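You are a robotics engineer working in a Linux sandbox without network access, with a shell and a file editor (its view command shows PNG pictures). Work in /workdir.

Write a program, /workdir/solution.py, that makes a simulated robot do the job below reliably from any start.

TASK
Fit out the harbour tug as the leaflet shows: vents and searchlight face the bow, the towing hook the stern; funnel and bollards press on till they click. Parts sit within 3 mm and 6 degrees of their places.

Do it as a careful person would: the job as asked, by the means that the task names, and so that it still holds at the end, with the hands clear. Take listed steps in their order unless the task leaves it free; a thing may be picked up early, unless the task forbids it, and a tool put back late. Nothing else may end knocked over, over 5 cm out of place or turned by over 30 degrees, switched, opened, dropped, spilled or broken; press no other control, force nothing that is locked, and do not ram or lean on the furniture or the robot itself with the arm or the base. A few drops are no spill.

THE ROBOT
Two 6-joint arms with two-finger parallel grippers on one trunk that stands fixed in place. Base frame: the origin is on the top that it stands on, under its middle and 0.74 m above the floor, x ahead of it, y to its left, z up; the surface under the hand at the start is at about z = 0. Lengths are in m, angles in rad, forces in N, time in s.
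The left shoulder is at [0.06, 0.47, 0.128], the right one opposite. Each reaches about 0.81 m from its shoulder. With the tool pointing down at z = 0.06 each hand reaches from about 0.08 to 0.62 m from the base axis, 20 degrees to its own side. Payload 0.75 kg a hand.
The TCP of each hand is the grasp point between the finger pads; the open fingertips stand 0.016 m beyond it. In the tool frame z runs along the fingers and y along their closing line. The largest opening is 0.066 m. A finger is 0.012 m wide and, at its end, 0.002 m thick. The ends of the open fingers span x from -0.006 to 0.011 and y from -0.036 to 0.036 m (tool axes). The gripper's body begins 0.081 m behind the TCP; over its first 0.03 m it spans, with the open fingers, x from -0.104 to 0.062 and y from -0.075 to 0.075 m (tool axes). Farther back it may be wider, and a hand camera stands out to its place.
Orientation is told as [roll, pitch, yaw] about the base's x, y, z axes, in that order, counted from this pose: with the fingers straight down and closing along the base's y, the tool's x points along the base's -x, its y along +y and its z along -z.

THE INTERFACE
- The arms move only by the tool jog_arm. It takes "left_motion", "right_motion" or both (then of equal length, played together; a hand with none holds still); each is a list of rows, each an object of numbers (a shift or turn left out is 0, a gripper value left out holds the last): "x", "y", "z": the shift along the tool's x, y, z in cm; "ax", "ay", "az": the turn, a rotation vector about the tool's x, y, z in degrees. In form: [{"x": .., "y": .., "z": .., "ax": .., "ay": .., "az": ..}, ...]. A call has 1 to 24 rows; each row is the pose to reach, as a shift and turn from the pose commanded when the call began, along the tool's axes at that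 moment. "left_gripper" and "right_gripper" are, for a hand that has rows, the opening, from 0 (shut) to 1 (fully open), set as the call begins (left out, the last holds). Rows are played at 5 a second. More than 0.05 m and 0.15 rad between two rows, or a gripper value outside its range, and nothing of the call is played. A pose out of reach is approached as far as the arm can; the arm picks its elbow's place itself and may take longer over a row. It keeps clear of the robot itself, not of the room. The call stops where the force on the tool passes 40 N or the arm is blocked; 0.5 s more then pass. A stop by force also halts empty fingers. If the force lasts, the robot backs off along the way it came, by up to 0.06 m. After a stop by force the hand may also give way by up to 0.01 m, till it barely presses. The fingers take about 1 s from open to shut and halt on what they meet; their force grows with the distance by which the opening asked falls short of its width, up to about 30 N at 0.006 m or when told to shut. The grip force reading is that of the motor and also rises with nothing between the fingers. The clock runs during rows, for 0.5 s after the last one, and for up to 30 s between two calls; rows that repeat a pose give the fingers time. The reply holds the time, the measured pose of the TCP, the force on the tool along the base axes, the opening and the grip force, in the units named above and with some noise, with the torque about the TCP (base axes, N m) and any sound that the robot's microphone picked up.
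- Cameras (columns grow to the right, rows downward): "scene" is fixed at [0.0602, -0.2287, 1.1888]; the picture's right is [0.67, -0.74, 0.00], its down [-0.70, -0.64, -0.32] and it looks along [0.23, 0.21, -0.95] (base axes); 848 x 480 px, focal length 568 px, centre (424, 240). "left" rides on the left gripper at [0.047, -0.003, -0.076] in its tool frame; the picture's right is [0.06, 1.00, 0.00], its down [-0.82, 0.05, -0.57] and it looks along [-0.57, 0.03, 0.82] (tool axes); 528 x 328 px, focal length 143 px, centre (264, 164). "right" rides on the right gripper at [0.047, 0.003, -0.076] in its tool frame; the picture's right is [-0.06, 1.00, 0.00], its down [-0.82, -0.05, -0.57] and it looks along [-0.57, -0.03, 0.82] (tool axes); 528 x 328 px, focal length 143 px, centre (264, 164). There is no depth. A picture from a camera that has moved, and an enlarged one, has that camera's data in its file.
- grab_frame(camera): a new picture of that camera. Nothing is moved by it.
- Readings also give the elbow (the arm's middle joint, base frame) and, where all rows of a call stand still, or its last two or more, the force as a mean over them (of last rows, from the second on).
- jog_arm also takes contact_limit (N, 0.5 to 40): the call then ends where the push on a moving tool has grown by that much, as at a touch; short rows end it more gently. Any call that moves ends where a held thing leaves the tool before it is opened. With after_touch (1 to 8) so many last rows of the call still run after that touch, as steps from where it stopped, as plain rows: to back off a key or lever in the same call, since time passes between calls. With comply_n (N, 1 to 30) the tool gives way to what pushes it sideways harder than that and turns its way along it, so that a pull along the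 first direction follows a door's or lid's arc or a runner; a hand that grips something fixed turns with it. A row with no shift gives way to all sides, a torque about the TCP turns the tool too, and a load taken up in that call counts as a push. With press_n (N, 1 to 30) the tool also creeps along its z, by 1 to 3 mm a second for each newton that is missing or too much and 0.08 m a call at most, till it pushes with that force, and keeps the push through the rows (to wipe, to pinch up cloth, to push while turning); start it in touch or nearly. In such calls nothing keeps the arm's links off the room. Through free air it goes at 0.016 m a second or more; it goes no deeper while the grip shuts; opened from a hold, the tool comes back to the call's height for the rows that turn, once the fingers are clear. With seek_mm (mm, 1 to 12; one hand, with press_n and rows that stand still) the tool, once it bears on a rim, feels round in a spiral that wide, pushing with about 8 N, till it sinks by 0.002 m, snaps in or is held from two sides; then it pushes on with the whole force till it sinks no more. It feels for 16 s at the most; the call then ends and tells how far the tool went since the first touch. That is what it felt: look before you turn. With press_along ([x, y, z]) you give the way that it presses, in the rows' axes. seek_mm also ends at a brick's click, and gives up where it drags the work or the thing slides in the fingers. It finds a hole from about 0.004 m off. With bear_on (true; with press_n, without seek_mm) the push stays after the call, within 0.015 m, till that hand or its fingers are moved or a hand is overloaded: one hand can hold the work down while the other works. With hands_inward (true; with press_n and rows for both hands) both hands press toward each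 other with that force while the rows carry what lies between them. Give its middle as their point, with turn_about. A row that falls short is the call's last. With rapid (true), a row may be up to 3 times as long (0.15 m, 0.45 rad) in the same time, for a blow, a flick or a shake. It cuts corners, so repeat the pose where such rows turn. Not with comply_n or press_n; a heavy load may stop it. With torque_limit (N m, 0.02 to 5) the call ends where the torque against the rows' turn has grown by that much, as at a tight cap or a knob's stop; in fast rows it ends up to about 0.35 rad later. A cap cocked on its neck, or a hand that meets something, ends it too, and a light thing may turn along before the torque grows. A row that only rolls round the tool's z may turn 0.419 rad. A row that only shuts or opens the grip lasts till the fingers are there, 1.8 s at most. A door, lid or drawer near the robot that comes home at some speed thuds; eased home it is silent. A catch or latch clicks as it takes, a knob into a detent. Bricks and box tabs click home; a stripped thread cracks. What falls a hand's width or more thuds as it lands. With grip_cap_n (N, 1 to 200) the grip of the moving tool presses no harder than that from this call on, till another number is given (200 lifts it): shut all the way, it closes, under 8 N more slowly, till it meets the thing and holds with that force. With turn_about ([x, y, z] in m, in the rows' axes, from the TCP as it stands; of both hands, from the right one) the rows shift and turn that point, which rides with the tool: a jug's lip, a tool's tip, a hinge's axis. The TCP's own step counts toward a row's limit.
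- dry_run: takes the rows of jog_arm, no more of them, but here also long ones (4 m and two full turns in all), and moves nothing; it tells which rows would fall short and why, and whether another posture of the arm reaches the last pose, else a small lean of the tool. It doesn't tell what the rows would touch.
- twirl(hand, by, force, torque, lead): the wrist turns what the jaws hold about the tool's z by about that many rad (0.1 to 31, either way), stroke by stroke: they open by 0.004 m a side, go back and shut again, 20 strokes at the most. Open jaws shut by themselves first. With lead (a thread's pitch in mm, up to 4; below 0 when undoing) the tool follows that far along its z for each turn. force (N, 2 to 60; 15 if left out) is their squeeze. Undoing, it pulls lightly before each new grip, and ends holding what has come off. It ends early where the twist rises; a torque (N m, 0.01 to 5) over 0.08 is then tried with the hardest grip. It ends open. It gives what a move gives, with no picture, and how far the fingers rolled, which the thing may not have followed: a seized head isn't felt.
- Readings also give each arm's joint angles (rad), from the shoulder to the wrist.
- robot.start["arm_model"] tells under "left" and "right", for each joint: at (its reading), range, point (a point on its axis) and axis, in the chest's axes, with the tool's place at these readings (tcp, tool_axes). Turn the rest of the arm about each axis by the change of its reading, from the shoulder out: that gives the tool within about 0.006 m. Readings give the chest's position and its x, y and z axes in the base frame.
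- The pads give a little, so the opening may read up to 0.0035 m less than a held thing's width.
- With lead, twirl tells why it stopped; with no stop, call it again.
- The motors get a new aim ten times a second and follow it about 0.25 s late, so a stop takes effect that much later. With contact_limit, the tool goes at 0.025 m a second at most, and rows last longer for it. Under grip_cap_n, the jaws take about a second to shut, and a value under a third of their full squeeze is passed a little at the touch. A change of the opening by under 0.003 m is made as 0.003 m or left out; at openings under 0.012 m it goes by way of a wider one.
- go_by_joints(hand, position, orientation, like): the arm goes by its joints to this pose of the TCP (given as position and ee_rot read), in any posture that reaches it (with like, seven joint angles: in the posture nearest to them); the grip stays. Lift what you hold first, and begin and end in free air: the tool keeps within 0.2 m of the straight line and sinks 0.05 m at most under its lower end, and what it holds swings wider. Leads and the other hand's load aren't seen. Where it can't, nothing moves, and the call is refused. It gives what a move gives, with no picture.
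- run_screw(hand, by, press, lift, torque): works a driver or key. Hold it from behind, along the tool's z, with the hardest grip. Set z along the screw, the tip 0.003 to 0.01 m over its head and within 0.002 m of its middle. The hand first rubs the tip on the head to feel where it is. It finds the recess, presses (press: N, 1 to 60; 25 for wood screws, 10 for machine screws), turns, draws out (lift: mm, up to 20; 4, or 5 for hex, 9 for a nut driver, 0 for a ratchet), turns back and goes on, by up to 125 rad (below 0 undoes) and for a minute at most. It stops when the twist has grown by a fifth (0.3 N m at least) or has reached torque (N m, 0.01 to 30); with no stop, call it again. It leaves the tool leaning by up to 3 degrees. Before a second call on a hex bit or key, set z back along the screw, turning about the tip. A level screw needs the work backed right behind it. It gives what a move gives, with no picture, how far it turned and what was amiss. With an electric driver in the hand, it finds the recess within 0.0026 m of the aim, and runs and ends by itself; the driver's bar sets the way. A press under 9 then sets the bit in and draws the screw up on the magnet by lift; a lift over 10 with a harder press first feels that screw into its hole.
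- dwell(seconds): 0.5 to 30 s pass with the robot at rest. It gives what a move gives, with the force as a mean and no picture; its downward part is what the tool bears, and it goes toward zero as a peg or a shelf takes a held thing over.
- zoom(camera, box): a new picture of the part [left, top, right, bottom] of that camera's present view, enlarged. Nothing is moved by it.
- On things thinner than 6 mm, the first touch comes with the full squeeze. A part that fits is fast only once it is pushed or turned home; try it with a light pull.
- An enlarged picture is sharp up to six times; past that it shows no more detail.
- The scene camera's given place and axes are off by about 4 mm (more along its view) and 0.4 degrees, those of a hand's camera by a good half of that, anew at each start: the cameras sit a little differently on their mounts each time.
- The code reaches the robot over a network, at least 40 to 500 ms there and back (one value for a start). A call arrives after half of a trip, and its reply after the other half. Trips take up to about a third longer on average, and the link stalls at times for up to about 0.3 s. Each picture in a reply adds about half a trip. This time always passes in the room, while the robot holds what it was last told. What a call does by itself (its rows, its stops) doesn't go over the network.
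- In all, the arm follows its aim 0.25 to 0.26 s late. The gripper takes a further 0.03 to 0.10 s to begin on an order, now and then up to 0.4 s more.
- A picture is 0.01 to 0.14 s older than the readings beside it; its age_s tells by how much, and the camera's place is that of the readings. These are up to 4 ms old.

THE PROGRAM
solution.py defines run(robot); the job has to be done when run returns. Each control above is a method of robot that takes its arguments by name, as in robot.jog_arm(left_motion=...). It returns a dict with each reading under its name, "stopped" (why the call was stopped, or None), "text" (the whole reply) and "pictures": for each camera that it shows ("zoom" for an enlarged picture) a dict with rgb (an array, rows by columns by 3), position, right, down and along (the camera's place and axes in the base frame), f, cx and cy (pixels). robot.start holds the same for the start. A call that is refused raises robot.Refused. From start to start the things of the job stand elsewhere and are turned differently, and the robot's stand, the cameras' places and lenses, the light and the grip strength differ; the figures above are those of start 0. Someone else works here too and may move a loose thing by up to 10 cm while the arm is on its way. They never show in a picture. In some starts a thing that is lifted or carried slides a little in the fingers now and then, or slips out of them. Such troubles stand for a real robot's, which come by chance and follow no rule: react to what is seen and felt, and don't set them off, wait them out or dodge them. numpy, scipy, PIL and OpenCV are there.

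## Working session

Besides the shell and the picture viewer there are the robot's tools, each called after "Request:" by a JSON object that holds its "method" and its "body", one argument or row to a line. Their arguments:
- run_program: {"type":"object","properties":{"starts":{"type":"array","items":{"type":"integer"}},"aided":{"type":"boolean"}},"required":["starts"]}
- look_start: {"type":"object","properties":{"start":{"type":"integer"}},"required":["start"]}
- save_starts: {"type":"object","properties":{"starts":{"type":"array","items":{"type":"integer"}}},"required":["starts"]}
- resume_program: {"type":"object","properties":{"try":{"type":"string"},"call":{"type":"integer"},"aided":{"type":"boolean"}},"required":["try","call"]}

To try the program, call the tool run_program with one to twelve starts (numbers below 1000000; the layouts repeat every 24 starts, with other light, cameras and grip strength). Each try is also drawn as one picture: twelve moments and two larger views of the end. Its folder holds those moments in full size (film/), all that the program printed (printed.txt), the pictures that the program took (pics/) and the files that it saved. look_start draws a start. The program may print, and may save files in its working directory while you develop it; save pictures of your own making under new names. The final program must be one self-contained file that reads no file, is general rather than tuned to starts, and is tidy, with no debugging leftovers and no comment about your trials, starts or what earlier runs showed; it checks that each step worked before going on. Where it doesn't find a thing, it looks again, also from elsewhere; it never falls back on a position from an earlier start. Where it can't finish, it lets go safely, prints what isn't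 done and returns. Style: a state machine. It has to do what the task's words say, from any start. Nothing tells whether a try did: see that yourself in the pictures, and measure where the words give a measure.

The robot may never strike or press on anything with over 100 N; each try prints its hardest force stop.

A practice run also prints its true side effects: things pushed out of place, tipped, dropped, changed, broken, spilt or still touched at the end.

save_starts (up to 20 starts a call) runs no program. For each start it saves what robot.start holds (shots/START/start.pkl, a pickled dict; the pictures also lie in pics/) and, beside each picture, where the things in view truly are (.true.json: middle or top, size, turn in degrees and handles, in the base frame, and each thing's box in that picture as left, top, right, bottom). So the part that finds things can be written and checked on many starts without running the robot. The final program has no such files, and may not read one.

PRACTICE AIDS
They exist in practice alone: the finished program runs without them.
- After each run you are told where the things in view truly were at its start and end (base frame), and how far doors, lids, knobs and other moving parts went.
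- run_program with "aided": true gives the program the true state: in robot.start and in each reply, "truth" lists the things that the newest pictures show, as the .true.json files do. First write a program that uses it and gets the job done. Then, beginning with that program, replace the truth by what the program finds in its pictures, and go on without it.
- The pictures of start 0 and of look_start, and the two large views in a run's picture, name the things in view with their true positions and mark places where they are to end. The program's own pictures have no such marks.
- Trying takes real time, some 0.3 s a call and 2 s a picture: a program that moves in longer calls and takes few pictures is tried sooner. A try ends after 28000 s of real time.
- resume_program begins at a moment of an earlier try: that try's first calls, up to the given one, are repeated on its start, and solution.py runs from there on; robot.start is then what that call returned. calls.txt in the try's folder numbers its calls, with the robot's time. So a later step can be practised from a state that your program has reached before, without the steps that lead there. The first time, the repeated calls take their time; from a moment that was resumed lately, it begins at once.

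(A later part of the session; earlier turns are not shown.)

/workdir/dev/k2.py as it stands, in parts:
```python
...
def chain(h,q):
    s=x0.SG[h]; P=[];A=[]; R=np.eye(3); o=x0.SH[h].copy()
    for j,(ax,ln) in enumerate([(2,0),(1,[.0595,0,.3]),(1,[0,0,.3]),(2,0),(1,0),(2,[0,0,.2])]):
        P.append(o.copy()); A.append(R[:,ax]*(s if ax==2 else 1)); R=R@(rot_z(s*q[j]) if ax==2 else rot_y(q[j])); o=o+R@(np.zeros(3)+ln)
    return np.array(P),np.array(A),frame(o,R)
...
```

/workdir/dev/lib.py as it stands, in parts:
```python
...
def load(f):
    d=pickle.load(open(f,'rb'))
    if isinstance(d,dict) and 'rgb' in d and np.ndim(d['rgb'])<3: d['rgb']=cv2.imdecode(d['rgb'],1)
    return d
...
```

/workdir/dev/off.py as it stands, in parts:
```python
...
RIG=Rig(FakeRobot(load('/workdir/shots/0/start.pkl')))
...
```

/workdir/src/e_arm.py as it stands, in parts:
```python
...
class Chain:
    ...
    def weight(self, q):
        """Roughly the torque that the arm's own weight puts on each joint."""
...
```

```bash
cd /workdir; cat dev/lg.sh; cat dev/log.py; cat dev/rE.py; cat dev/off.py; cat dev/m3.py
```

```text
#!/bin/bash
# lg.sh RUN_startK from to : compact log between two times
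awk -v a=$2 -v b=$3 '$1+0>=a && $1+0<=b' runs/$1/log.txt | grep -v -E "${4:-      move| found |hull surprise| inspect @|(carry|align|insert|verify|choose|pick) @}" | cut -c1-${W:-150}


# ---- development logging
import pickle,os,time,traceback
exec(open('/workdir/dev/ck.py').read())
np.set_printoptions(precision=1,suppress=True,linewidth=200)
LOGF=open('log.txt','w'); T0=time.time(); G={}; MOVES=[]; EVENTS=[]
def log(*a): print(f"{G['rig'].reading['time'] if 'rig' in G else 0:6.1f}",*a,file=LOGF,flush=True)
def event(*a): EVENTS.append(f"{G['rig'].reading['time']:.0f}s "+' '.join(map(str,a))); log('EVENT',*a)
def tw(A,B): return to_twist(inverse(A)@B)*np.r_[[1e3]*3,[1/DEG]*3]
def btw(A,B): return np.r_[(B[:3,3]-A[:3,3])*1e3,Rotation.from_matrix(B[:3,:3]@A[:3,:3].T).as_rotvec()/DEG]
def wrapf(name,after,holder=None):
    f=getattr(holder,name) if holder else globals()[name]
    def g(*a,**k):
        r=f(*a,**k); after(r,*a,**k); return r
    setattr(holder,name,g) if holder else globals().__setitem__(name,g)
def _shot(r,s,rig,camera,picture):
    G['n']=n=s.n=s.number; site=G['site']; job=G['job']
    os.makedirs('d',exist_ok=True); d=dict(picture); d['rgb']=cv2.imencode('.jpg',picture['rgb'],[cv2.IMWRITE_JPEG_QUALITY,97])[1]
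    d.update(cam=camera,est=s.pose(),tool=s.tool() if s.arm else None,opening=s.opening if s.arm else None,hull=site.hull() if site.hull_start is not None else None,leaflet=site.leaflet,
      arms=[(a.side,p) for a,p in s.postures.items()],doubt0=s.reach(np.eye(4))@rig.errors.cov@s.reach(np.eye(4)).T,state=G.get('state'),slot=site.slots.index(job.slot) if job.slot else None,seat=job.seat,
      things=[(t.kind.name,t.pose,t.cov,site.slots.index(t.slot) if t.slot else None,t.grip if t.holder else None,t is job.thing) for t in site.things])
    pickle.dump(d,open(f"d/{n:03d}_{G.get('state')}.pkl",'wb'))
wrapf('__init__',_shot,Shot)
def _call(r,s,control,**k):
    G['calls']=G.get('calls',0)+1
    if r.get('stopped'): log('   STOP',control,r['stopped'])
    for l in r.get('text','').split('\n'):
        if l.startswith('heard') or l and not l.startswith(('time','left','right','chest','stop')) and control not in('zoom','grab_frame'):
            log('   TEXT',l)
            if 'thud' in l: event('thud in',G.get('state'),G['job'].thing.kind.name if G['job'].thing else '')
wrapf('call',_call,Rig)
_follow=Arm.follow
def follow(s,path,pace=.04,push=None,*a,**k):
    q0,a0=s.told_joints(),s.motors.solve(s.aim)[0]; r=_follow(s,path,pace,push,*a,**k); P=np.atleast_2d(path)
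    MOVES.append(dict(side=s.side,t=s.rig.reading['time'],q0=q0,a0=a0,path=P-s.rig.errors.of_joints(s,P),q=s.told_joints(),aim=s.motors.solve(s.aim)[0],push=push,pace=pace,stopped=r,state=G.get('state'),load=bool(s.load),force=s.rig.reading[s.side+'_force']))
    if G.get('state') in VERBOSE: log('      move',btw(s.chain.pose(P[-1]),s.pose()),f"push {-push[2]:.0f}" if push is not None else '',s.rig.reading[s.side+'_force'] if push is not None else '')
    return r
Arm.follow=follow; VERBOSE=('pick','insert','set_down','press','nudge')
def fs(f): return 'None' if f is None else f'sup{f.support:.2f} n{f.count} tint{f.tinted:.2f} sh{f.shown:.2f} s{f.score:.0f}'
def _confirm(f,s,kind,T,cov):
    if G.get('state') in ('verify','align','press') or G.get('state')=='approach' and T is G['job'].thing.pose: log(f'   #{s.shot.n} confirm',kind.name,fs(f),btw(T,f.pose))
wrapf('confirm',_confirm,Search)
_sg=study_grip
def study_grip(site,arm):
    g=arm.load.grip; f=_sg(site,arm); log(f"   #{G['n']} grip",fs(f),tw(PAD,arm.load.grip@inverse(g)@PAD),'w',round(arm.opening()*1e3,1))
    if f is None: event('grip not seen',arm.load.kind.name,G['n'])
    return f
_lh=Site.learn_from_hull
def lh(s,shot):
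    A=inverse(shot.pose())@s.hull(); r=_lh(s,shot)
    if r is None: log(f'   #{shot.n} hull not fitted')
    elif shot.arm:
        p=frame(shot.tool()[:3,3]); log(f'   #{shot.n} hull surprise',btw(p,r@inverse(shot.pose()@A)@p),'rest',btw(p,r@inverse(s.hull())@p))
    return r
Site.learn_from_hull=lh
wrapf('grasp',lambda r,access,thing,width:(log if r else event)('   grasp',r,thing.kind.name,f'w {access.arm.opening()*1e3:.1f} of {width*1e3:.1f}'))
wrapf('bear_down',lambda r,arm,target,force,*a,**k:log(f'   bear {force} left {r*1e3:.1f}',*(['at',btw(G['job'].seat,arm.pose()@arm.load.grip)] if arm.load else [])))
wrapf('add',lambda r,s,t:log(f"   #{G['n']} found",t.kind.name,(t.middle()*1e3).round(),f'up{t.pose[2,2]:.1f} sh{t.shown:.2f}',t.sure),Site)
wrapf('try_seat',lambda r,site,arm,seat,hunch,force:log('   TRY',arm.load.kind.name,r,G['job'].pecks,btw(seat,arm.pose()@arm.load.grip),f'rise {rise_over(seat,arm.pose()@arm.load.grip,arm.load.model)*1e3:.1f} lean {np.arccos(min(-arm.pose()[2,2],1))/DEG:.0f}'))
wrapf('press_home',lambda r,arm,forces:(log if r or not G['job'].thing.kind.clicks else event)('   click',r,G['job'].thing.kind.name,G['state']))
wrapf('study_seated',lambda r,site,shot,thing,seat:(log if r[1] else event)(f'   #{shot.n} seated',r[1],thing.kind.name,fs(r[0]),btw(seat,r[0].pose)))
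def acc(m,a): return f"{np.arccos(min(-a.tool[2,2],1))/DEG:.0f}d o{(a.opening-m.width)*1000:.0f} c{a.cost:.1f}{' side' if len(a.loaded)>1 else ''}" if a else '-'
def step(job,state):
    G['state']=state.__name__; m=job.move
    if state.__name__ in CHECK: save_ck(job,state.__name__,f"ck/{G.get('calls',0):04d}_{state.__name__}.pkl")
    log(state.__name__,f"@{G.get('calls',0)}",*([job.thing.kind.name,m.arm.side,f"w{m.width*1e3:.0f} [{acc(m,m.take)} sk{gap(m.take.tool@m.take.grip,m.thing.pose)[1]/DEG:.0f}|{acc(m,m.leave)}]",'seat' if m.target and m.target.seated else 'stage',(job.thing.middle()*1e3).round()] if state.__name__=='approach' else []))
    if state.__name__ in ('look_about','give_up','nudge','mend','press','find_dropped'): event(state.__name__,job.thing.kind.name if job.thing else '')
    return state()
def finish(job):
    pickle.dump(MOVES,open('moves.pkl','wb')); open('events.txt','w').write('\n'.join(EVENTS)+'\n'); print('fitted',sum(bool(s.thing) for s in job.site.slots),'time',job.rig.reading['time'],'real',round(time.time()-T0),'cpu',round(time.process_time()))
def begin(robot):
    if robot.start['time']>0.5:
        job,G['first'],G['calls']=load_ck(robot,open('/workdir/dev/resume.txt').read().strip())
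    else:
        job=Job(robot); G['first']='wake'; os.makedirs('ck',exist_ok=True); pickle.dump(dict(robot.start),open('ck/start.pkl','wb'))
    G.update(job=job,rig=job.rig,site=job.site); return job
CHECK=('choose','align','survey','recover','look_about','verify','search_deck')
def run(robot):
    job=begin(robot); state=getattr(job,G['first']); n=0
    try:
        while state and n<700 and not os.path.exists('/workdir/dev/STOP'):
            n+=1
            try: state=step(job,state)
            except Trouble as t: event('TROUBLE',G['state'],job.thing.kind.name if job.thing else '',t); state=job.recover
    except Exception: log(traceback.format_exc()); print(traceback.format_exc()[-300:])
    finish(job)
# offline stand-ins for Site / Shot from saved pictures
from refit import *
import time
SLOTS=kit_slots(); KINDS=list(dict.fromkeys(s.kind for s in SLOTS)); KIND={k.name:k for k in KINDS}
KIND['tug searchlight']=KIND['searchlight']; KIND['deck bollard']=KIND['bollard']
class FakeRobot:
    def __init__(s,st): s.start=st
RIG=Rig(FakeRobot(load('/workdir/shots/0/start.pkl')))
class OShot:
    def __init__(s,f):
        s.d=d=load(f) if isinstance(f,str) else f; s.name=f; s.number=RIG.shots=RIG.shots+1; s.camera=d['cam']; s.view=View(d); s.arm=RIG.arms.get(s.camera); s.opening=d['opening']
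        s.postures={RIG.arms[h]:p for h,p in d['arms']}
    def tool(s): return s.d['tool']
    def pose(s): return s.d['est']
    def doubt(s,T): A=adjoint(inverse(T)); return A@s.d['doubt0']@A.T+Shot.wobble(s,T)
def osite(d):
    site=Site(RIG); site.hull_start=d['hull']; site.leaflet=d['leaflet']; return site
G={}; exec(open('/workdir/dev/ck.py').read())
def ck(run,n=None):
    fs=sorted(glob.glob(f'/workdir/runs/{run}*/ck/[0-9]*.pkl')); f=fs[-1] if n is None else [f for f in fs if int(os.path.basename(f)[:4])==n][-1]
    return load_ck(None,f)[0]
from off import *
run,t0,t1=sys.argv[1],float(sys.argv[2]),float(sys.argv[3])
M=pickle.load(open(f'runs/{run}/moves.pkl','rb'))
np.set_printoptions(precision=2,suppress=True,linewidth=220)
for m in M:
    if t0<=m['t']<=t1:
        ch=RIG.arms[m['side']].motors; pl,ax,T=ch.links(m['q']); Tw=ch.pose(m['path'][-1])
        print(f"{m['t']:6.1f} {m['side'][0]} {m['state'][:6]:6s} q",m['q'],'want',m['path'][-1],'tcp',T[:3,3],'wrist',pl[3],'F',m['force'],m['stopped'] and m['stopped'][:20])
```

```bash
cd /workdir; python3 dev/m3.py 024_start1 940 948; W=220 dev/lg.sh 024_start1 925 955
```

```text
 940.5 l approa q [ 1.36 -0.24  2.45 -0.05  1.34  0.15] want [ 1.35 -0.24  2.45 -0.05  1.34  0.15] tcp [0.1  0.33 0.07] wrist [0.11 0.25 0.26] F [0.7, -1.9, 4.6] None
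 942.4 l pick   q [ 1.35 -0.24  2.44 -0.04  1.34  0.15] want [ 1.34 -0.24  2.45 -0.04  1.34  0.15] tcp [0.1  0.33 0.07] wrist [0.11 0.25 0.26] F [-0.7, 0.8, -6.3] None
 944.0 l pick   q [ 1.34 -0.2   2.54 -0.05  1.2   0.16] want [ 1.33 -0.2   2.54 -0.05  1.21  0.15] tcp [0.1  0.34 0.04] wrist [0.11 0.26 0.23] F [-0.8, -1.8, 4.9] None
 945.0 l pick   q [ 1.33 -0.18  2.56 -0.06  1.16  0.16] want [ 1.33 -0.18  2.57 -0.05  1.15  0.16] tcp [0.1  0.34 0.03] wrist [0.11 0.27 0.22] F [-0.2, -1.2, 4.8] None
 928.1    bear 2.5 left -2.8 at [ 0.3  0.4 -0.4  0.2  0.1 -0. ]
 929.6    bear 7.0 left -0.4 at [ 0.   0.2 -0.4  0.1  0.2 -0. ]
 929.6    #186 grip sup0.58 n138 tint0.01 sh0.95 s5 [-0.1  0.  -0.  -0.  -0.2  0.1] w 11.6
 929.6    TRY cowl vent True 1 [ 0.   0.1 -0.4 -0.2  0.2 -0.1] rise -0.4 lean 8
 934.8    #188 confirm engine casing sup0.72 n266 tint0.86 sh0.66 s236 [-0.   0.1 -0.4 -0.  -0.  -0.2]
 934.8    #189 seated True cowl vent sup0.67 n223 tint0.67 sh1.00 s59 [-0.   0.1  0.1 -0.1  0.1  0.2]
 934.8 plan_move @545
 934.8 approach @545 cowl vent left w9 [22d o26 c2.6 sk20|23d o17 c0.6] seat [101. 350.  20.]
 940.5    #190 confirm cowl vent sup0.77 n119 tint0.90 sh1.00 s87 [ 0.8 -1.   0.8 -0.4  0.   0.6]
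 946.5    STOP jog_arm stopped in row 1 (left hand): the force on the tool passed its limit at 67 N (the readings are from after the stop); the commanded pose is now the measured one
 948.0    grasp True cowl vent w 8.4 of 9.4
 948.0 EVENT TROUBLE pick cowl vent the arm was stopped
 948.0 recover @552
```

```bash
cd /workdir; grep -h STOP runs/0*/log.txt -H | cut -c1-170; cat runs/024_start4/events.txt | cut -c1-140
```

```text
runs/016_start0/log.txt: 317.8    STOP jog_arm stopped in row 6 (right hand): the held thing left the tool; the commanded pose is now the measured one
runs/016_start5/log.txt: 409.3    STOP jog_arm stopped in row 9 (left hand): the force on the tool passed its limit at 45 N (the readings are from after the stop); the co
runs/016_start5/log.txt: 463.7    STOP jog_arm stopped in row 7 (right hand): the force on the tool passed its limit at 50 N (the readings are from after the stop); the c
runs/016_start8/log.txt: 295.1    STOP jog_arm stopped in row 1 (left hand): the force on the tool passed its limit at 40 N (the readings are from after the stop); the co
runs/016_start8/log.txt: 420.9    STOP jog_arm stopped in row 7 (right hand): the force on the tool passed its limit at 47 N (the readings are from after the stop); the c
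runs/016_start8/log.txt: 463.7    STOP jog_arm stopped in row 6 (left hand): the held thing left the tool; the commanded pose is now the measured one
runs/017_start8/log.txt: 389.0    STOP jog_arm stopped in row 4 (right hand): the force on the tool passed its limit at 40 N (the readings are from after the stop); the c
runs/017_start8/log.txt: 390.7    STOP jog_arm stopped in row 5 (right hand): the force on the tool passed its limit at 43 N (the readings are from after the stop); the c
runs/017_start8/log.txt: 392.3    STOP jog_arm stopped in row 5 (right hand): the force on the tool passed its limit at 40 N (the readings are from after the stop); the c
runs/017_start8/log.txt: 393.8    STOP jog_arm stopped in row 5 (right hand): the force on the tool passed its limit at 52 N (the readings are from after the stop); the c
runs/019_start8/log.txt: 382.7    STOP jog_arm stopped in row 3 (right hand): it sank and bears again, or is held from two sides; the commanded pose is now the measured o
runs/022_start4/log.txt: 307.4    STOP jog_arm stopped in row 1 (left hand): the force on the tool passed its limit at 48 N (the readings are from after the stop); the co
runs/024_start1/log.txt: 946.5    STOP jog_arm stopped in row 1 (left hand): the force on the tool passed its limit at 67 N (the readings are from after the stop); the co
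runs/024_start4/log.txt: 343.5    STOP jog_arm stopped in row 11 (left hand): the force on the tool passed its limit at 44 N (the readings are from after the stop); the c
runs/024_start4/log.txt: 346.4    STOP jog_arm stopped in row 4 (left hand): the force on the tool passed its limit at 40 N (the readings are from after the stop); the co
runs/024_start4/log.txt: 377.4    STOP jog_arm stopped in row 9 (left hand): the force on the tool passed its limit at 40 N (the readings are from after the stop); the co
runs/024_start4/log.txt:1232.9    STOP jog_arm stopped in row 7 (right hand): the force on the tool passed its limit at 40 N (the readings are from after the stop); the c
runs/024_start4/log.txt:1270.5    STOP jog_arm stopped in row 7 (right hand): the force on the tool passed its limit at 40 N (the readings are from after the stop); the c
runs/024_start8/log.txt: 196.4    STOP jog_arm stopped in row 6 (right hand): the held thing left the tool; the commanded pose is now the measured one
344s TROUBLE insert bollard stopped in row 11 (left hand): the force on the tool passed its limit at 44 N (the readings are from after the s
357s TROUBLE align bollard the part is gone from the fingers
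358s find_dropped bollard
364s press bollard
377s TROUBLE press bollard stopped in row 9 (left hand): the force on the tool passed its limit at 40 N (the readings are from after the sto
380s press bollard
393s    click False bollard press
396s press bollard
408s    click False bollard press
411s press bollard
420s    click False bollard press
1156s    grasp False bollard w 0.0 of 12.0
1159s look_about bollard
1233s TROUBLE insert bollard stopped in row 7 (right hand): the force on the tool passed its limit at 40 N (the readings are from after the 
1270s TROUBLE insert bollard stopped in row 7 (right hand): the force on the tool passed its limit at 40 N (the readings are from after the 
1411s give_up 
```

```bash
cd /workdir; W=170 dev/lg.sh 024_start4 420 720 "      move| found |hull surprise|confirm|grip sup|bear|(carry|align|insert|verify|choose|pick|inspect|plan_move) @" | head -70
```

```text
 420.1 EVENT    click False bollard press
 423.2    #160 seated True bollard sup0.77 n156 tint0.07 sh1.00 s13 [-0.1  0.1 -0.  -0.   0.2 -0.4]
 423.2 approach @364 bollard right w12 [0d o14 c0.0 sk0|0d o14 c0.0] stage [ 248. -296.    8.]
 442.9    grasp True bollard w 13.6 of 12.0
 450.4 set_down @378
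 456.2 approach @383 bollard right w12 [52d o14 c3.4 sk0|37d o10 c2.6] seat [ 150. -240.    7.]
 467.1    grasp True bollard w 13.2 of 12.0
 481.8    TRY bollard False 1 [-2.   3.9 10.5  1.   0.2  0.2] rise 10.7 lean 38
 486.7    TRY bollard False 2 [-0.1  6.7 10.4  1.   0.3  0.2] rise 10.5 lean 41
 494.6    TRY bollard False 3 [-2.   1.1 10.5  0.7 -0.1  0. ] rise 10.6 lean 45
 499.4    TRY bollard False 4 [ 1.8  2.5  8.6  0.7 -0.5  0.1] rise 8.7 lean 46
 504.1    TRY bollard True 5 [ 0.6 -0.2  1.   0.9  0.8 -0. ] rise 1.2 lean 48
 506.0    TEXT heard: snap
 507.0    click True bollard insert
 510.3    #175 seated True bollard sup0.81 n163 tint0.55 sh1.00 s53 [ 0.1 -0.1 -0.4  0.   0.1  0.4]
 510.3 approach @437 bollard left w12 [0d o14 c0.0 sk0|0d o14 c0.0] stage [ 71. 224.   7.]
 527.7    grasp True bollard w 11.6 of 12.0
 531.7 set_down @449
 537.5 approach @454 bollard left w12 [52d o14 c3.4 sk0|38d o10 c2.7] seat [ 70. 220.   7.]
 547.5    grasp True bollard w 13.2 of 12.0
 558.3    TEXT heard: snap
 558.3    TRY bollard True 1 [ 0.6 -1.3 -0.3  0.2  0.3 -0.8] rise -0.2 lean 38
 562.2    #184 seated True bollard sup0.89 n127 tint0.50 sh1.00 s43 [ 0.1 -0.4 -0.3  0.2  0.1  0.1]
 562.2 approach @475 bollard left w12 [15d o16 c0.7 sk0|15d o16 c0.6] stage [268.  64.   8.]
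 571.9    grasp True bollard w 13.6 of 12.0
 581.5 set_down @487
 587.3 approach @492 bollard right w12 [45d o14 c2.8 sk0|45d o10 c3.0] seat [130. -80.   7.]
 603.5    grasp True bollard w 13.2 of 12.0
 614.8    TRY bollard False 1 [-5.8  6.9 14.6  2.3  1.1 -0.4] rise 15.0 lean 46
 622.2    TRY bollard False 2 [-5.4  4.5 13.3  2.   1.8 -0. ] rise 13.8 lean 54
 627.0    TRY bollard False 3 [-5.3  1.6 14.7  1.7  1.7  0.2] rise 15.2 lean 56
 631.6    TRY bollard False 4 [-3.4  3.9 13.9  1.9  1.  -0.3] rise 14.2 lean 56
 636.6    TRY bollard False 5 [-2.9  4.9 12.9  1.9  1.4 -0.6] rise 13.3 lean 57
 641.4    TRY bollard False 6 [-3.2  3.3 11.8  1.7  1.5 -0.1] rise 12.2 lean 59
 656.9    TRY bollard False 7 [-2.3  4.  14.1  0.9 -0.   0.5] rise 14.3 lean 58
 661.8    TRY bollard False 8 [-0.1  6.  11.6  1.  -0.3  0.3] rise 11.8 lean 60
 666.2    TRY bollard False 9 [-0.2  3.6 11.9  0.7 -0.4  0.5] rise 12.0 lean 60
 670.7    TRY bollard False 10 [-0.2  4.3 12.4  0.3 -0.4  0.7] rise 12.4 lean 60
 675.1    TRY bollard False 11 [-0.3  2.3 13.2  0.2 -0.   0.3] rise 13.3 lean 60
 680.2    TRY bollard False 12 [ 0.1  2.5 12.6  0.3 -0.5  0.5] rise 12.7 lean 61
 688.3    TRY bollard False 13 [-0.6  2.1 12.6 -0.  -0.2  0.9] rise 12.6 lean 62
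 692.8    TRY bollard False 14 [ 0.6  2.2 14.5  0.3 -0.4  1. ] rise 14.6 lean 63
 695.7    TRY bollard False 15 [ 0.2  1.1 12.7 -0.4 -0.4  0.1] rise 12.8 lean 64
 699.4    TRY bollard False 16 [ 0.5 -0.2 13.2 -0.1 -0.1  0.2] rise 13.2 lean 64
 702.5    TRY bollard False 17 [-0.9  0.7 13.3 -0.1 -0.3  0.6] rise 13.4 lean 65
 707.3    TRY bollard False 18 [-0.8  0.5 11.3 -0.7 -0.5  0.5] rise 11.4 lean 65
 715.0 set_down @626
```

```bash
cd /workdir; W=150 dev/lg.sh 024_start4 603 642 " found |(carry|align|insert|verify|choose|pick|inspect|plan_move) @" | head -90
```

```text
 603.5    grasp True bollard w 13.2 of 12.0
 604.5       move [-1.7  0.9  3.   0.6  0.2  0.5]  
 609.5    #189 grip sup0.77 n165 tint0.58 sh0.89 s49 [-0.4  0.1  0.3  0.6  0.1  0.7] w 13.2
 609.5    #190 hull surprise [ 0.4  0.1 -0.1  0.  -0.  -0. ] rest [ 0.2  0.1 -0.1 -0.  -0.  -0. ]
 611.0       move [-3.4  0.4  0.2  0.5  0.8  0.3]  
 611.8       move [-3.2  0.9 -1.4  0.4  0.9  0.1]  
 612.6       move [-2.   1.6  0.4  0.4  0.6 -0. ]  
 613.8       move [-3.   3.2  4.5  1.4  0.8 -0.3] push 2 [5.7, 2.9, 17.1]
 613.8    bear 2.5 left 4.5 at [-3.3  3.7  7.1  1.4  0.8 -0.3]
 614.8       move [-2.5  2.9  2.3  0.9  0.2 -0.1]  
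 614.8    TRY bollard False 1 [-5.8  6.9 14.6  2.3  1.1 -0.4] rise 15.0 lean 46
 614.8    #191 grip sup0.72 n169 tint0.37 sh0.95 s35 [ 0.2 -0.2 -0.8  2.  -6.4  1.8] w 13.4
 615.9       move [-2.5  1.3 -0.1  0.7  1.   0.2]  
 617.2    #192 grip sup0.75 n163 tint0.38 sh0.95 s38 [ 0.1 -0.  -0.1  0.1 -0.4  0.2] w 13.4
 617.2    #193 hull surprise [ 0.4 -0.1 -0.  -0.  -0.  -0. ] rest [ 0.2 -0.1 -0.  -0.  -0.  -0. ]
 618.6       move [-4.5  0.9 -1.   0.7  0.9  0. ]  
 619.4       move [-3.4  1.7 -0.3  0.5  0.8 -0.2]  
 620.2       move [-2.8  2.1  0.4  0.6  0.7 -0.1]  
 621.2       move [-2.5  2.6  4.9  1.4  0.8  0. ] push 2 [0.2, -2.6, 17.3]
 621.2    bear 2.5 left 4.9 at [-2.7  3.   7.6  1.4  0.8  0. ]
 622.2       move [-2.5  1.3  0.7  0.7  1.  -0. ]  
 622.2    TRY bollard False 2 [-5.4  4.5 13.3  2.   1.8 -0. ] rise 13.8 lean 54
 622.2    #194 grip sup0.70 n183 tint0.35 sh0.96 s36 [ 0.2 -0.  -0.3  0.5 -2.3  0.7] w 13.6
 623.3       move [-2.2  2.5  1.4  0.7  0.6  0.5]  
 624.1       move [-1.8  2.1  1.3  0.5  0.7  0.4]  
 624.9       move [-2.4  1.1  1.5  0.5  0.8  0.3]  
 626.1       move [-2.4  0.3  5.   1.   0.9  0.2] push 2 [-2.6, -2.4, 14.1]
 626.1    bear 2.5 left 5.0 at [-2.6  0.6  7.7  1.   0.9  0.2]
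 627.0       move [-2.5  0.9  2.2  0.7  0.8  0. ]  
 627.0    TRY bollard False 3 [-5.3  1.6 14.7  1.7  1.7  0.2] rise 15.2 lean 56
 627.0    #195 grip sup0.67 n182 tint0.33 sh0.96 s33 [ 0.1 -0.  -0.1  0.1 -0.1  0.1] w 13.6
 628.0       move [-2.9  1.1  1.9  0.7  0.9  0. ]  
 628.8       move [-1.3  2.   2.4  0.7  0.4  0.1]  
 629.5       move [-1.1  2.1  2.1  0.6  0.4 -0.1]  
 630.5       move [-2.   1.7  5.2  1.1  0.5 -0.3] push 2 [0.7, -1.3, 15.4]
 630.5    bear 2.5 left 5.2 at [-2.1  2.   7.8  1.1  0.5 -0.3]
 631.6       move [-1.2  1.7  1.5  0.8  0.5 -0. ]  
 631.6    TRY bollard False 4 [-3.4  3.9 13.9  1.9  1.  -0.3] rise 14.2 lean 56
 631.6    #196 grip sup0.72 n182 tint0.34 sh0.96 s38 [ 0.1 -0.  -0.1  0.1 -0.8  0. ] w 13.6
 632.8       move [-2.1  2.2 -1.4  0.6  0.9  0.2]  
 633.5       move [-1.7  2.5  0.1  0.7  0.5 -0. ]  
 634.3       move [-1.7  2.6  1.6  0.7  0.4 -0.1]  
 635.5       move [-0.7  2.8  4.6  1.2  0.5 -0.3] push 2 [4.1, -0.5, 15.7]
 635.5    bear 2.5 left 4.6 at [-0.8  3.2  7.3  1.2  0.5 -0.3]
 636.6       move [-1.9  1.5  0.4  0.6  0.9 -0.2]  
 636.6    TRY bollard False 5 [-2.9  4.9 12.9  1.9  1.4 -0.6] rise 13.3 lean 57
 636.6    #197 grip sup0.78 n185 tint0.30 sh0.95 s42 [ 0.7  0.  -0.3 -0.8 -1.9 -1.3] w 13.0
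 637.7       move [-2.3  1.9  0.7  0.7  0.6  0.4]  
 638.5       move [-1.8  1.8  0.9  0.6  0.7  0.1]  
 639.3       move [-1.4  1.6  1.5  0.6  0.5  0.1]  
 640.4       move [-1.   2.   5.4  1.1  0.5 -0.1] push 2 [-0.9, -2.1, 14.1]
 640.4    bear 2.5 left 5.4 at [-1.1  2.2  8.1  1.1  0.5 -0.1]
 641.4       move [-1.9  1.  -0.7  0.6  0.9  0. ]  
 641.4    TRY bollard False 6 [-3.2  3.3 11.8  1.7  1.5 -0.1] rise 12.2 lean 59
 641.4    #198 grip sup0.76 n178 tint0.31 sh0.96 s39 [ 0.1  0.  -0.1 -0.1 -0.5 -0.4] w 12.8
```

```bash
cd /workdir; for k in 0 1 2 3 4 5 6 7 8 9 10 11; do echo -n "$k: "; grep -h "TRY" runs/024_start$k/log.txt | awk '{n=$3; if($3!="bollard"&&$3!="funnel"&&$3!="lifeboat"&&$3!="deckhouse"&&$3!="mast"&&$3!="searchlight"&&$3!="wheelhouse"){n=$4}; if ($0~/True/) {printf "%s:%d ", substr(n,1,4), c+1; c=0} else c++} END{print "left",c}'; done
```

```text
0: moto:1 weig:2 pack:1 rece:1 casi:2 deck:1 boll:1 boll:1 boll:1 boll:1 winc:1 life:1 post:2 vent:1 vent:1 funn:19 whee:1 whee:8 sear:7 mast:5 left 0
1: moto:1 weig:1 pack:1 rece:1 casi:1 deck:1 boll:1 boll:1 boll:1 boll:1 winc:1 life:1 post:1 vent:1 vent:1 funn:19 whee:2 whee:13 sear:1 mast:3 left 0
2: moto:1 weig:1 pack:1 rece:1 casi:1 deck:1 boll:1 boll:1 boll:1 boll:1 boll:1 winc:1 life:2 post:2 vent:1 vent:1 funn:1 whee:1 whee:1 sear:1 mast:1 left 0
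3: moto:1 weig:1 pack:1 rece:1 casi:1 deck:1 boll:1 boll:1 boll:1 boll:2 winc:1 left 0
4: moto:2 weig:1 pack:2 rece:1 casi:1 deck:1 boll:1 boll:5 boll:1 boll:94 boll:3 left 18
5: moto:1 weig:1 pack:1 rece:1 casi:1 deck:1 boll:1 boll:1 boll:15 boll:1 winc:1 life:1 post:1 vent:2 vent:1 funn:1 whee:1 whee:9 sear:1 mast:1 left 0
6: moto:1 weig:1 pack:1 rece:1 casi:1 deck:1 boll:1 boll:2 boll:1 boll:1 winc:1 life:1 post:1 vent:1 vent:1 funn:1 whee:1 whee:19 sear:2 mast:1 left 0
7: moto:1 weig:2 pack:1 rece:2 casi:1 deck:2 boll:1 boll:2 boll:1 boll:1 winc:1 life:1 post:1 vent:1 vent:1 funn:1 whee:1 whee:1 sear:6 mast:2 left 0
8: moto:1 weig:1 pack:13 rece:2 casi:2 deck:2 boll:2 boll:1 boll:3 boll:1 winc:1 life:12 post:3 vent:1 vent:1 funn:19 whee:2 whee:1 sear:1 mast:1 left 0
9: moto:1 weig:1 pack:1 rece:1 casi:1 deck:2 boll:1 boll:1 boll:1 left 0
10: moto:1 weig:1 pack:1 rece:1 casi:1 deck:1 boll:1 boll:2 boll:1 boll:1 winc:1 life:1 post:19 vent:1 vent:1 funn:9 whee:2 whee:3 sear:1 mast:1 left 0
11: moto:1 weig:1 pack:1 rece:1 casi:1 deck:1 boll:1 boll:1 boll:1 boll:1 winc:1 life:10 post:1 left 0
```

```bash
cd /workdir; cat > dev/m4.py <<'EOF'
from off import *
run,t0,t1=sys.argv[1],float(sys.argv[2]),float(sys.argv[3])
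M=pickle.load(open(f'runs/{run}/moves.pkl','rb'))
np.set_printoptions(precision=1,suppress=True,linewidth=220,formatter={'float':lambda x:f'{x:5.1f}'})
for m in M:
    if t0<=m['t']<=t1:
        print(f"{m['t']:6.1f} {m['side'][0]} {len(m['path']):2d} want",(m['path'][-1]-m['q0'])*1e3,'miss',(m['q']-m['path'][-1])*1e3,'lead',(m['aim']-m['q'])*1e3,'P' if m['push'] is not None else '')
        q=m['q']
print(np.round(q,2).tolist(), RIG.arms['left'].chain.weight(q))
EOF
python3 dev/m4.py 024_start4 608 640
```

```text
 609.5 r 104 want [-1204.1 338.3 -886.2 1702.8 1023.2 -1282.7] miss [ -1.3   9.9  -8.8  16.5  10.8  -5.1] lead [ -3.7 -12.4 -13.0  -6.2   4.3   1.5] 
 611.0 r  2 want [ -1.7   7.5  51.9 -19.2 -69.8 -40.2] miss [  1.1  -1.1   9.3  11.1   4.2  -8.3] lead [ -6.2  -8.0  -6.9  -8.0  -0.6   3.2] 
 611.8 r  1 want [ -1.1   1.1  -9.3 -11.1  -4.2   8.3] miss [  1.5   1.9   9.9  11.5   0.3  -4.8] lead [ -2.1 -12.4 -28.3  -6.1   3.8   9.3] 
 612.6 r  1 want [ -1.5  -1.9  -9.9 -11.5  -0.3   4.8] miss [  1.6   1.3   2.4  11.3   2.8  -0.8] lead [ -2.0 -36.0 -25.4  -5.2   7.5   8.0] 
 613.8 r  2 want [ -1.6   9.9  10.3 -13.9 -23.1 -12.1] miss [ -0.0  -6.8   6.4  26.7   2.8  -4.5] lead [  0.2   9.5 -11.2 -25.5  -3.6   6.4] P
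 614.8 r  1 want [  0.0  -6.4  -7.1   1.5  11.2   7.6] miss [  2.9  -6.2   7.2  15.5  -4.3  -4.1] lead [ -0.8 -26.7 -29.6  -2.2  17.7  10.1] 
 615.9 r  2 want [  0.1 -22.7 -31.1   7.0  44.4  31.3] miss [  0.1   3.7   4.4  16.0   5.3  -7.3] lead [  0.5 -32.4 -33.8  -2.6  11.0  13.9] 
 617.2 r 10 want [-88.1 -73.0 168.3 121.9 -135.7  71.1] miss [ -1.0  11.6  -5.9  13.7  11.2 -11.1] lead [  0.7 -41.0  -5.1   1.9  -6.5  18.3] 
 618.6 r  2 want [ -1.5  22.0  32.5 -12.4 -51.4 -35.3] miss [  1.2  -1.1  17.6  15.9  -0.5 -11.0] lead [ -0.5  -5.5 -20.0  -7.0   1.4  11.4] 
 619.4 r  1 want [ -1.2   1.1 -17.6 -15.9   0.5  11.0] miss [  2.2  -1.4  12.9  15.3  -2.4  -3.3] lead [  0.5  -7.7 -34.4  -5.4  11.2  12.1] 
 620.2 r  1 want [ -2.2   1.4 -12.9 -15.3   2.4   3.3] miss [  2.4  -0.0   8.1  15.6   0.5  -2.7] lead [ -1.9  -3.0 -38.5  -6.2  16.2  13.5] 
 621.2 r  2 want [ -2.5  13.9   1.8 -16.7 -18.0 -13.5] miss [  0.3  -3.6   2.7  23.9  11.1  -7.3] lead [ -0.8  10.4 -18.3 -21.6  -7.7  13.3] P
 622.2 r  1 want [  0.0  -7.1  -5.0   0.6   8.7   8.5] miss [  0.2   2.5   5.4  15.9   6.9  -4.1] lead [  1.1 -30.3 -37.5  -1.9  10.1  13.9] 
 623.3 r  1 want [-11.1  10.2 -13.4 -10.3   7.8  -7.6] miss [  4.7   4.4  -3.6  10.8  10.4  -5.3] lead [ -4.0  -4.1 -28.7  -0.6   5.3  11.6] 
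 624.1 r  1 want [ -4.7  -4.4   3.6 -10.8 -10.4   5.3] miss [  3.7   4.9  -4.3   9.9  10.9  -2.9] lead [ -5.4 -35.6 -10.3  -2.4  -2.8  12.4] 
 624.9 r  1 want [ -3.7  -4.9   4.3  -9.9 -10.9   2.9] miss [  1.7   1.9   1.3  10.7  10.6  -3.1] lead [ -5.5 -35.3 -12.8  -5.3  -1.7  11.1] 
 626.1 r  2 want [ -1.8  12.4   7.9 -12.1 -27.4 -13.4] miss [ -2.3  -4.8   3.5  17.3  15.9  -5.9] lead [ -1.9   5.8 -12.0 -18.9 -11.8   9.0] P
 627.0 r  1 want [  0.0  -7.1  -4.5   0.8   8.2   8.3] miss [  0.0  -1.8   6.1  14.4   7.8  -3.7] lead [ -1.9 -31.5 -32.0  -3.0  10.2  11.1] 
 628.0 r  1 want [  1.6   0.0 -13.0 -28.8 -15.6  13.9] miss [  0.2  -1.1   7.3  16.2   7.6  -4.5] lead [  2.7 -16.9 -32.0 -10.1  -2.1  11.9] 
 628.8 r  1 want [ -0.2   1.1  -7.3 -16.2  -7.6   4.5] miss [  1.8  -0.9   0.0  12.4   4.9  -2.9] lead [ -0.6  -4.4 -28.0  -5.6  -0.6  11.3] 
 629.5 r  1 want [ -1.8   0.9  -0.0 -12.4  -4.9   2.9] miss [  1.6  -0.5   0.3  12.9   3.5  -1.1] lead [ -3.0  -6.3 -19.7  -6.3   0.2   8.5] 
 630.5 r  2 want [ -1.7  14.9   8.8 -14.3 -20.3 -15.4] miss [ -0.8  -8.7   6.9  19.9   6.0  -3.8] lead [ -0.5  13.8 -14.1 -20.0  -8.6   5.4] P
 631.6 r  1 want [  0.0  -7.0  -4.4   0.7   8.0   8.2] miss [  0.2   1.0   2.2  14.3   4.0  -5.8] lead [  0.5 -31.1 -26.6  -2.1   8.0  11.9] 
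 632.8 r  1 want [ -2.4   6.8 -15.8 -24.9   6.5  13.7] miss [  3.0   8.6   1.5  13.3   4.7  -5.9] lead [ -3.0 -10.5 -26.6  -5.9   6.7  13.7] 
 633.5 r  1 want [ -3.0  -8.6  -1.5 -13.3  -4.7   5.9] miss [  2.6   2.9   3.4  14.4   0.5  -5.8] lead [ -2.6 -35.7 -27.2  -7.0   2.0  14.7] 
 634.3 r  1 want [ -2.6  -2.9  -3.4 -14.4  -0.5   5.8] miss [  2.8  -1.0   3.7  14.6   0.2  -2.4] lead [ -3.2 -32.8 -27.8  -7.2   6.3  11.9] 
 635.5 r  2 want [ -2.8  15.5   5.1 -16.1 -16.8 -14.2] miss [ -0.6  -3.8   1.1  22.5   5.3  -3.9] lead [ -1.2   5.8  -8.9 -22.4  -6.0   7.7] P
 636.6 r  1 want [  0.0  -7.9  -4.8   0.9   8.8   9.2] miss [ -0.1   2.4   6.2  16.3   3.3  -2.7] lead [  0.5 -34.9 -31.6  -3.2  10.3  11.3] 
 637.7 r  1 want [ -2.4  20.3 -32.1 -27.1  31.9  33.5] miss [  3.1   3.4   1.4  11.9   7.0  -7.7] lead [ -4.6  -6.9 -28.7  -4.3   6.9  17.4] 
 638.5 r  1 want [ -3.1  -3.4  -1.4 -11.9  -7.0   7.7] miss [  2.2   3.3   0.5  12.2   6.8  -2.6] lead [ -2.9 -36.0 -26.6  -4.3  -2.8  13.1] 
 639.3 r  1 want [ -2.2  -3.3  -0.5 -12.2  -6.8   2.6] miss [  1.6   1.2   0.3  11.1   5.8  -2.9] lead [ -2.3 -35.2 -18.7  -3.3  -3.7  12.2] 
[0.45, 0.55, 1.51, 0.78, 1.73, 0.76] [  0.0   7.1   3.0  -0.5  -0.4   0.0]
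```

```bash
cd /workdir; python3 dev/m4.py 024_start4 230 470 | grep " r " | awk 'NR%2==0' | cut -c1-12,58-160 | head -40
```

```text
 234.3 r 64 ss [ -2.1  -4.9   6.5  -2.5   3.1  -6.9] lead [ -1.3   1.7 -29.3   3.9   7.2   5.9] 
 270.7 r 83  miss [ -1.4   4.6   1.0   7.5  -5.2  -4.0] lead [  3.0  -8.8  -4.0  -4.1   3.1   6.4] 
 272.9 r  3 ss [  0.1  -3.1  -1.7  -1.7   2.6   0.3] lead [  2.7  -2.8  -4.6   5.2   0.4   1.1] 
 277.5 r  3 ss [  1.0  -3.4   0.2  -0.6  -0.3   2.0] lead [  2.8 -28.0 -20.5  -2.1   7.8  -1.7] 
 281.8 r  2 ss [  1.0   2.9  -5.3   0.3   1.2  -1.2] lead [ -4.6  -1.9  -9.7   3.4   2.6  -2.7] 
 284.1 r  2 ss [  0.3   8.5  -1.3   0.1   0.9  -1.0] lead [ -1.6  -0.9  -6.7  -1.1   2.1  -1.5] P
 286.2 r  1 ss [  0.2  -0.4  -0.2  -0.7   1.4   0.3] lead [ -1.3 -16.4 -16.8   1.3   4.1  -1.2] P
 292.6 r 78 2] miss [  9.5  -1.5  -3.5  -2.7   0.5  11.8] lead [-11.6 -10.9   1.3   0.9   2.7 -14.0] 
 311.4 r 58 .3] miss [-10.4  -1.2  -0.1   6.0  -0.5 -11.0] lead [  8.9 -10.4 -16.6  -7.8   3.7   9.2] 
 437.6 r  1 ss [  0.5   7.6   0.8  16.4  -5.0 -17.2] lead [ -2.1 -31.5   1.2 -18.1   6.3  17.2] 
 439.5 r  2 ss [  2.4  -3.3   7.9  22.8  -1.8 -17.8] lead [ -3.9   1.4 -11.7 -24.5   3.8  20.3] 
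 441.1 r  1 ss [  2.0   2.6   0.4  19.4   2.2 -11.9] lead [ -1.9 -21.8 -17.1 -21.0  -0.1  12.8] 
 450.4 r 51 iss [  2.2  -6.1 -12.1  15.0  17.8 -13.1] lead [ -2.1   7.4   8.2 -18.1 -19.5  14.2] 
 452.7 r  2 ss [  0.8  -1.3  -0.2  17.7  -2.5 -10.0] lead [  1.2   7.1   3.2 -21.0  -7.3  13.5] P
 456.2 r  4 iss [  3.4  -4.1  12.7  18.6 -12.3  -9.4] lead [ -1.6 -11.6 -24.9 -19.6  11.7  12.3] 
 461.5 r  1 ss [  6.7  -7.2   2.0   5.1  -5.6  -1.0] lead [ -4.5 -20.9   4.5 -10.0  12.7   5.5] 
 463.7 r  2 ss [  7.9  -3.2  -2.5   9.4 -11.7  -0.3] lead [-18.0   6.7   5.0 -22.6   6.1   4.3] 
 465.3 r  1 ss [ -1.2  -0.0   0.4   1.0  -4.1  -4.0] lead [ -4.9   2.0  -8.0 -14.3   9.7   8.1] 
```

```bash
cd /workdir; for k in 0 1 8; do echo "== $k"; grep -E "TRY funnel|approach.*funnel|click.*funnel" runs/024_start$k/log.txt | cut -c1-130 | awk 'NR<7 || NR>19'; done
```

```text
== 0
 653.1 approach @533 funnel left w32 [54d o14 c2.8 sk0|37d o14 c1.3] seat [173. 247.  17.]
 675.1    TRY funnel False 1 [ 0.  -2.  13.8  0.2 -0.5 -0.5] rise 14.0 lean 38
 679.2    TRY funnel False 2 [ 1.  -1.4 12.5  0.2 -0.6 -0.7] rise 12.8 lean 38
 684.6    TRY funnel False 3 [-0.2 -1.6 14.5 -0.1 -0.7 -0.6] rise 14.7 lean 38
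 688.9    TRY funnel False 4 [-0.7  1.5 14.  -0.1 -0.5 -0.2] rise 14.1 lean 38
 693.5    TRY funnel False 5 [-2.4  0.4 13.   0.3 -0.8 -0.2] rise 13.3 lean 38
 770.7 approach @659 funnel left w32 [0d o14 c0.0 sk0|0d o14 c0.0] seat [170. 240.  31.]
 791.8    TRY funnel True 1 [-0.   0.9  0.8 -0.2 -0.   0.1] rise 0.8 lean 1
 797.3    click True funnel insert
== 1
 971.4 approach @571 funnel left w32 [15d o19 c2.4 sk20|0d o14 c0.0] stage [488.  43.  17.]
1008.6 approach @589 funnel left w32 [52d o14 c2.2 sk0|37d o14 c1.2] seat [190. 100.  16.]
1040.5    TRY funnel False 1 [-0.4 -0.5 13.3 -0.  -0.4 -0.5] rise 13.5 lean 37
1045.0    TRY funnel False 2 [-0.1 -0.4 13.6 -0.1 -0.5 -0.4] rise 13.8 lean 37
1051.9    TRY funnel False 3 [ 0.1 -1.1 13.6 -0.1 -0.5 -0.5] rise 13.8 lean 37
1056.7    TRY funnel False 4 [-0.2 -0.8 13.1 -0.1 -0.3 -0.4] rise 13.2 lean 37
1141.8    TRY funnel False 18 [-3.1  1.8 13.3  0.1 -0.4 -0. ] rise 13.4 lean 38
1155.3 approach @707 funnel left w32 [0d o14 c0.0 sk0|0d o14 c0.0] seat [190. 100.  31.]
1183.6    TRY funnel True 1 [-0.5 -0.2  1.2  0.1 -0.   0.4] rise 1.2 lean 0
== 8
1011.1 approach @829 funnel left w32 [7d o14 c0.1 sk0|8d o14 c0.1] stage [245. 169.  12.]
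1032.2 approach @844 funnel left w32 [52d o14 c2.2 sk0|37d o14 c1.2] seat [190. 160.  16.]
1055.9    TRY funnel False 1 [-1.2 -0.  12.5  0.1 -0.7 -0.7] rise 12.8 lean 37
1061.0    TRY funnel False 2 [ 0.2 -0.6 15.1 -0.7 -0.5 -0.4] rise 15.4 lean 37
1064.5    TRY funnel False 3 [ 0.4 -0.9 16.8 -0.  -0.7 -0.4] rise 17.0 lean 37
1070.1    TRY funnel False 4 [ 1.5 -3.  17.2 -0.1 -0.5 -0.9] rise 17.4 lean 37
1148.5    TRY funnel False 18 [-0.2 -4.1 14.1 -1.  -0.7 -0.3] rise 14.5 lean 37
1158.6 approach @976 funnel left w32 [0d o14 c0.0 sk0|0d o14 c0.0] seat [190. 160.  31.]
1180.5    TRY funnel True 1 [-0.2  0.7 -0.1  1.6  0.1  0.3] rise 0.4 lean 1
1183.9    click True funnel insert
```

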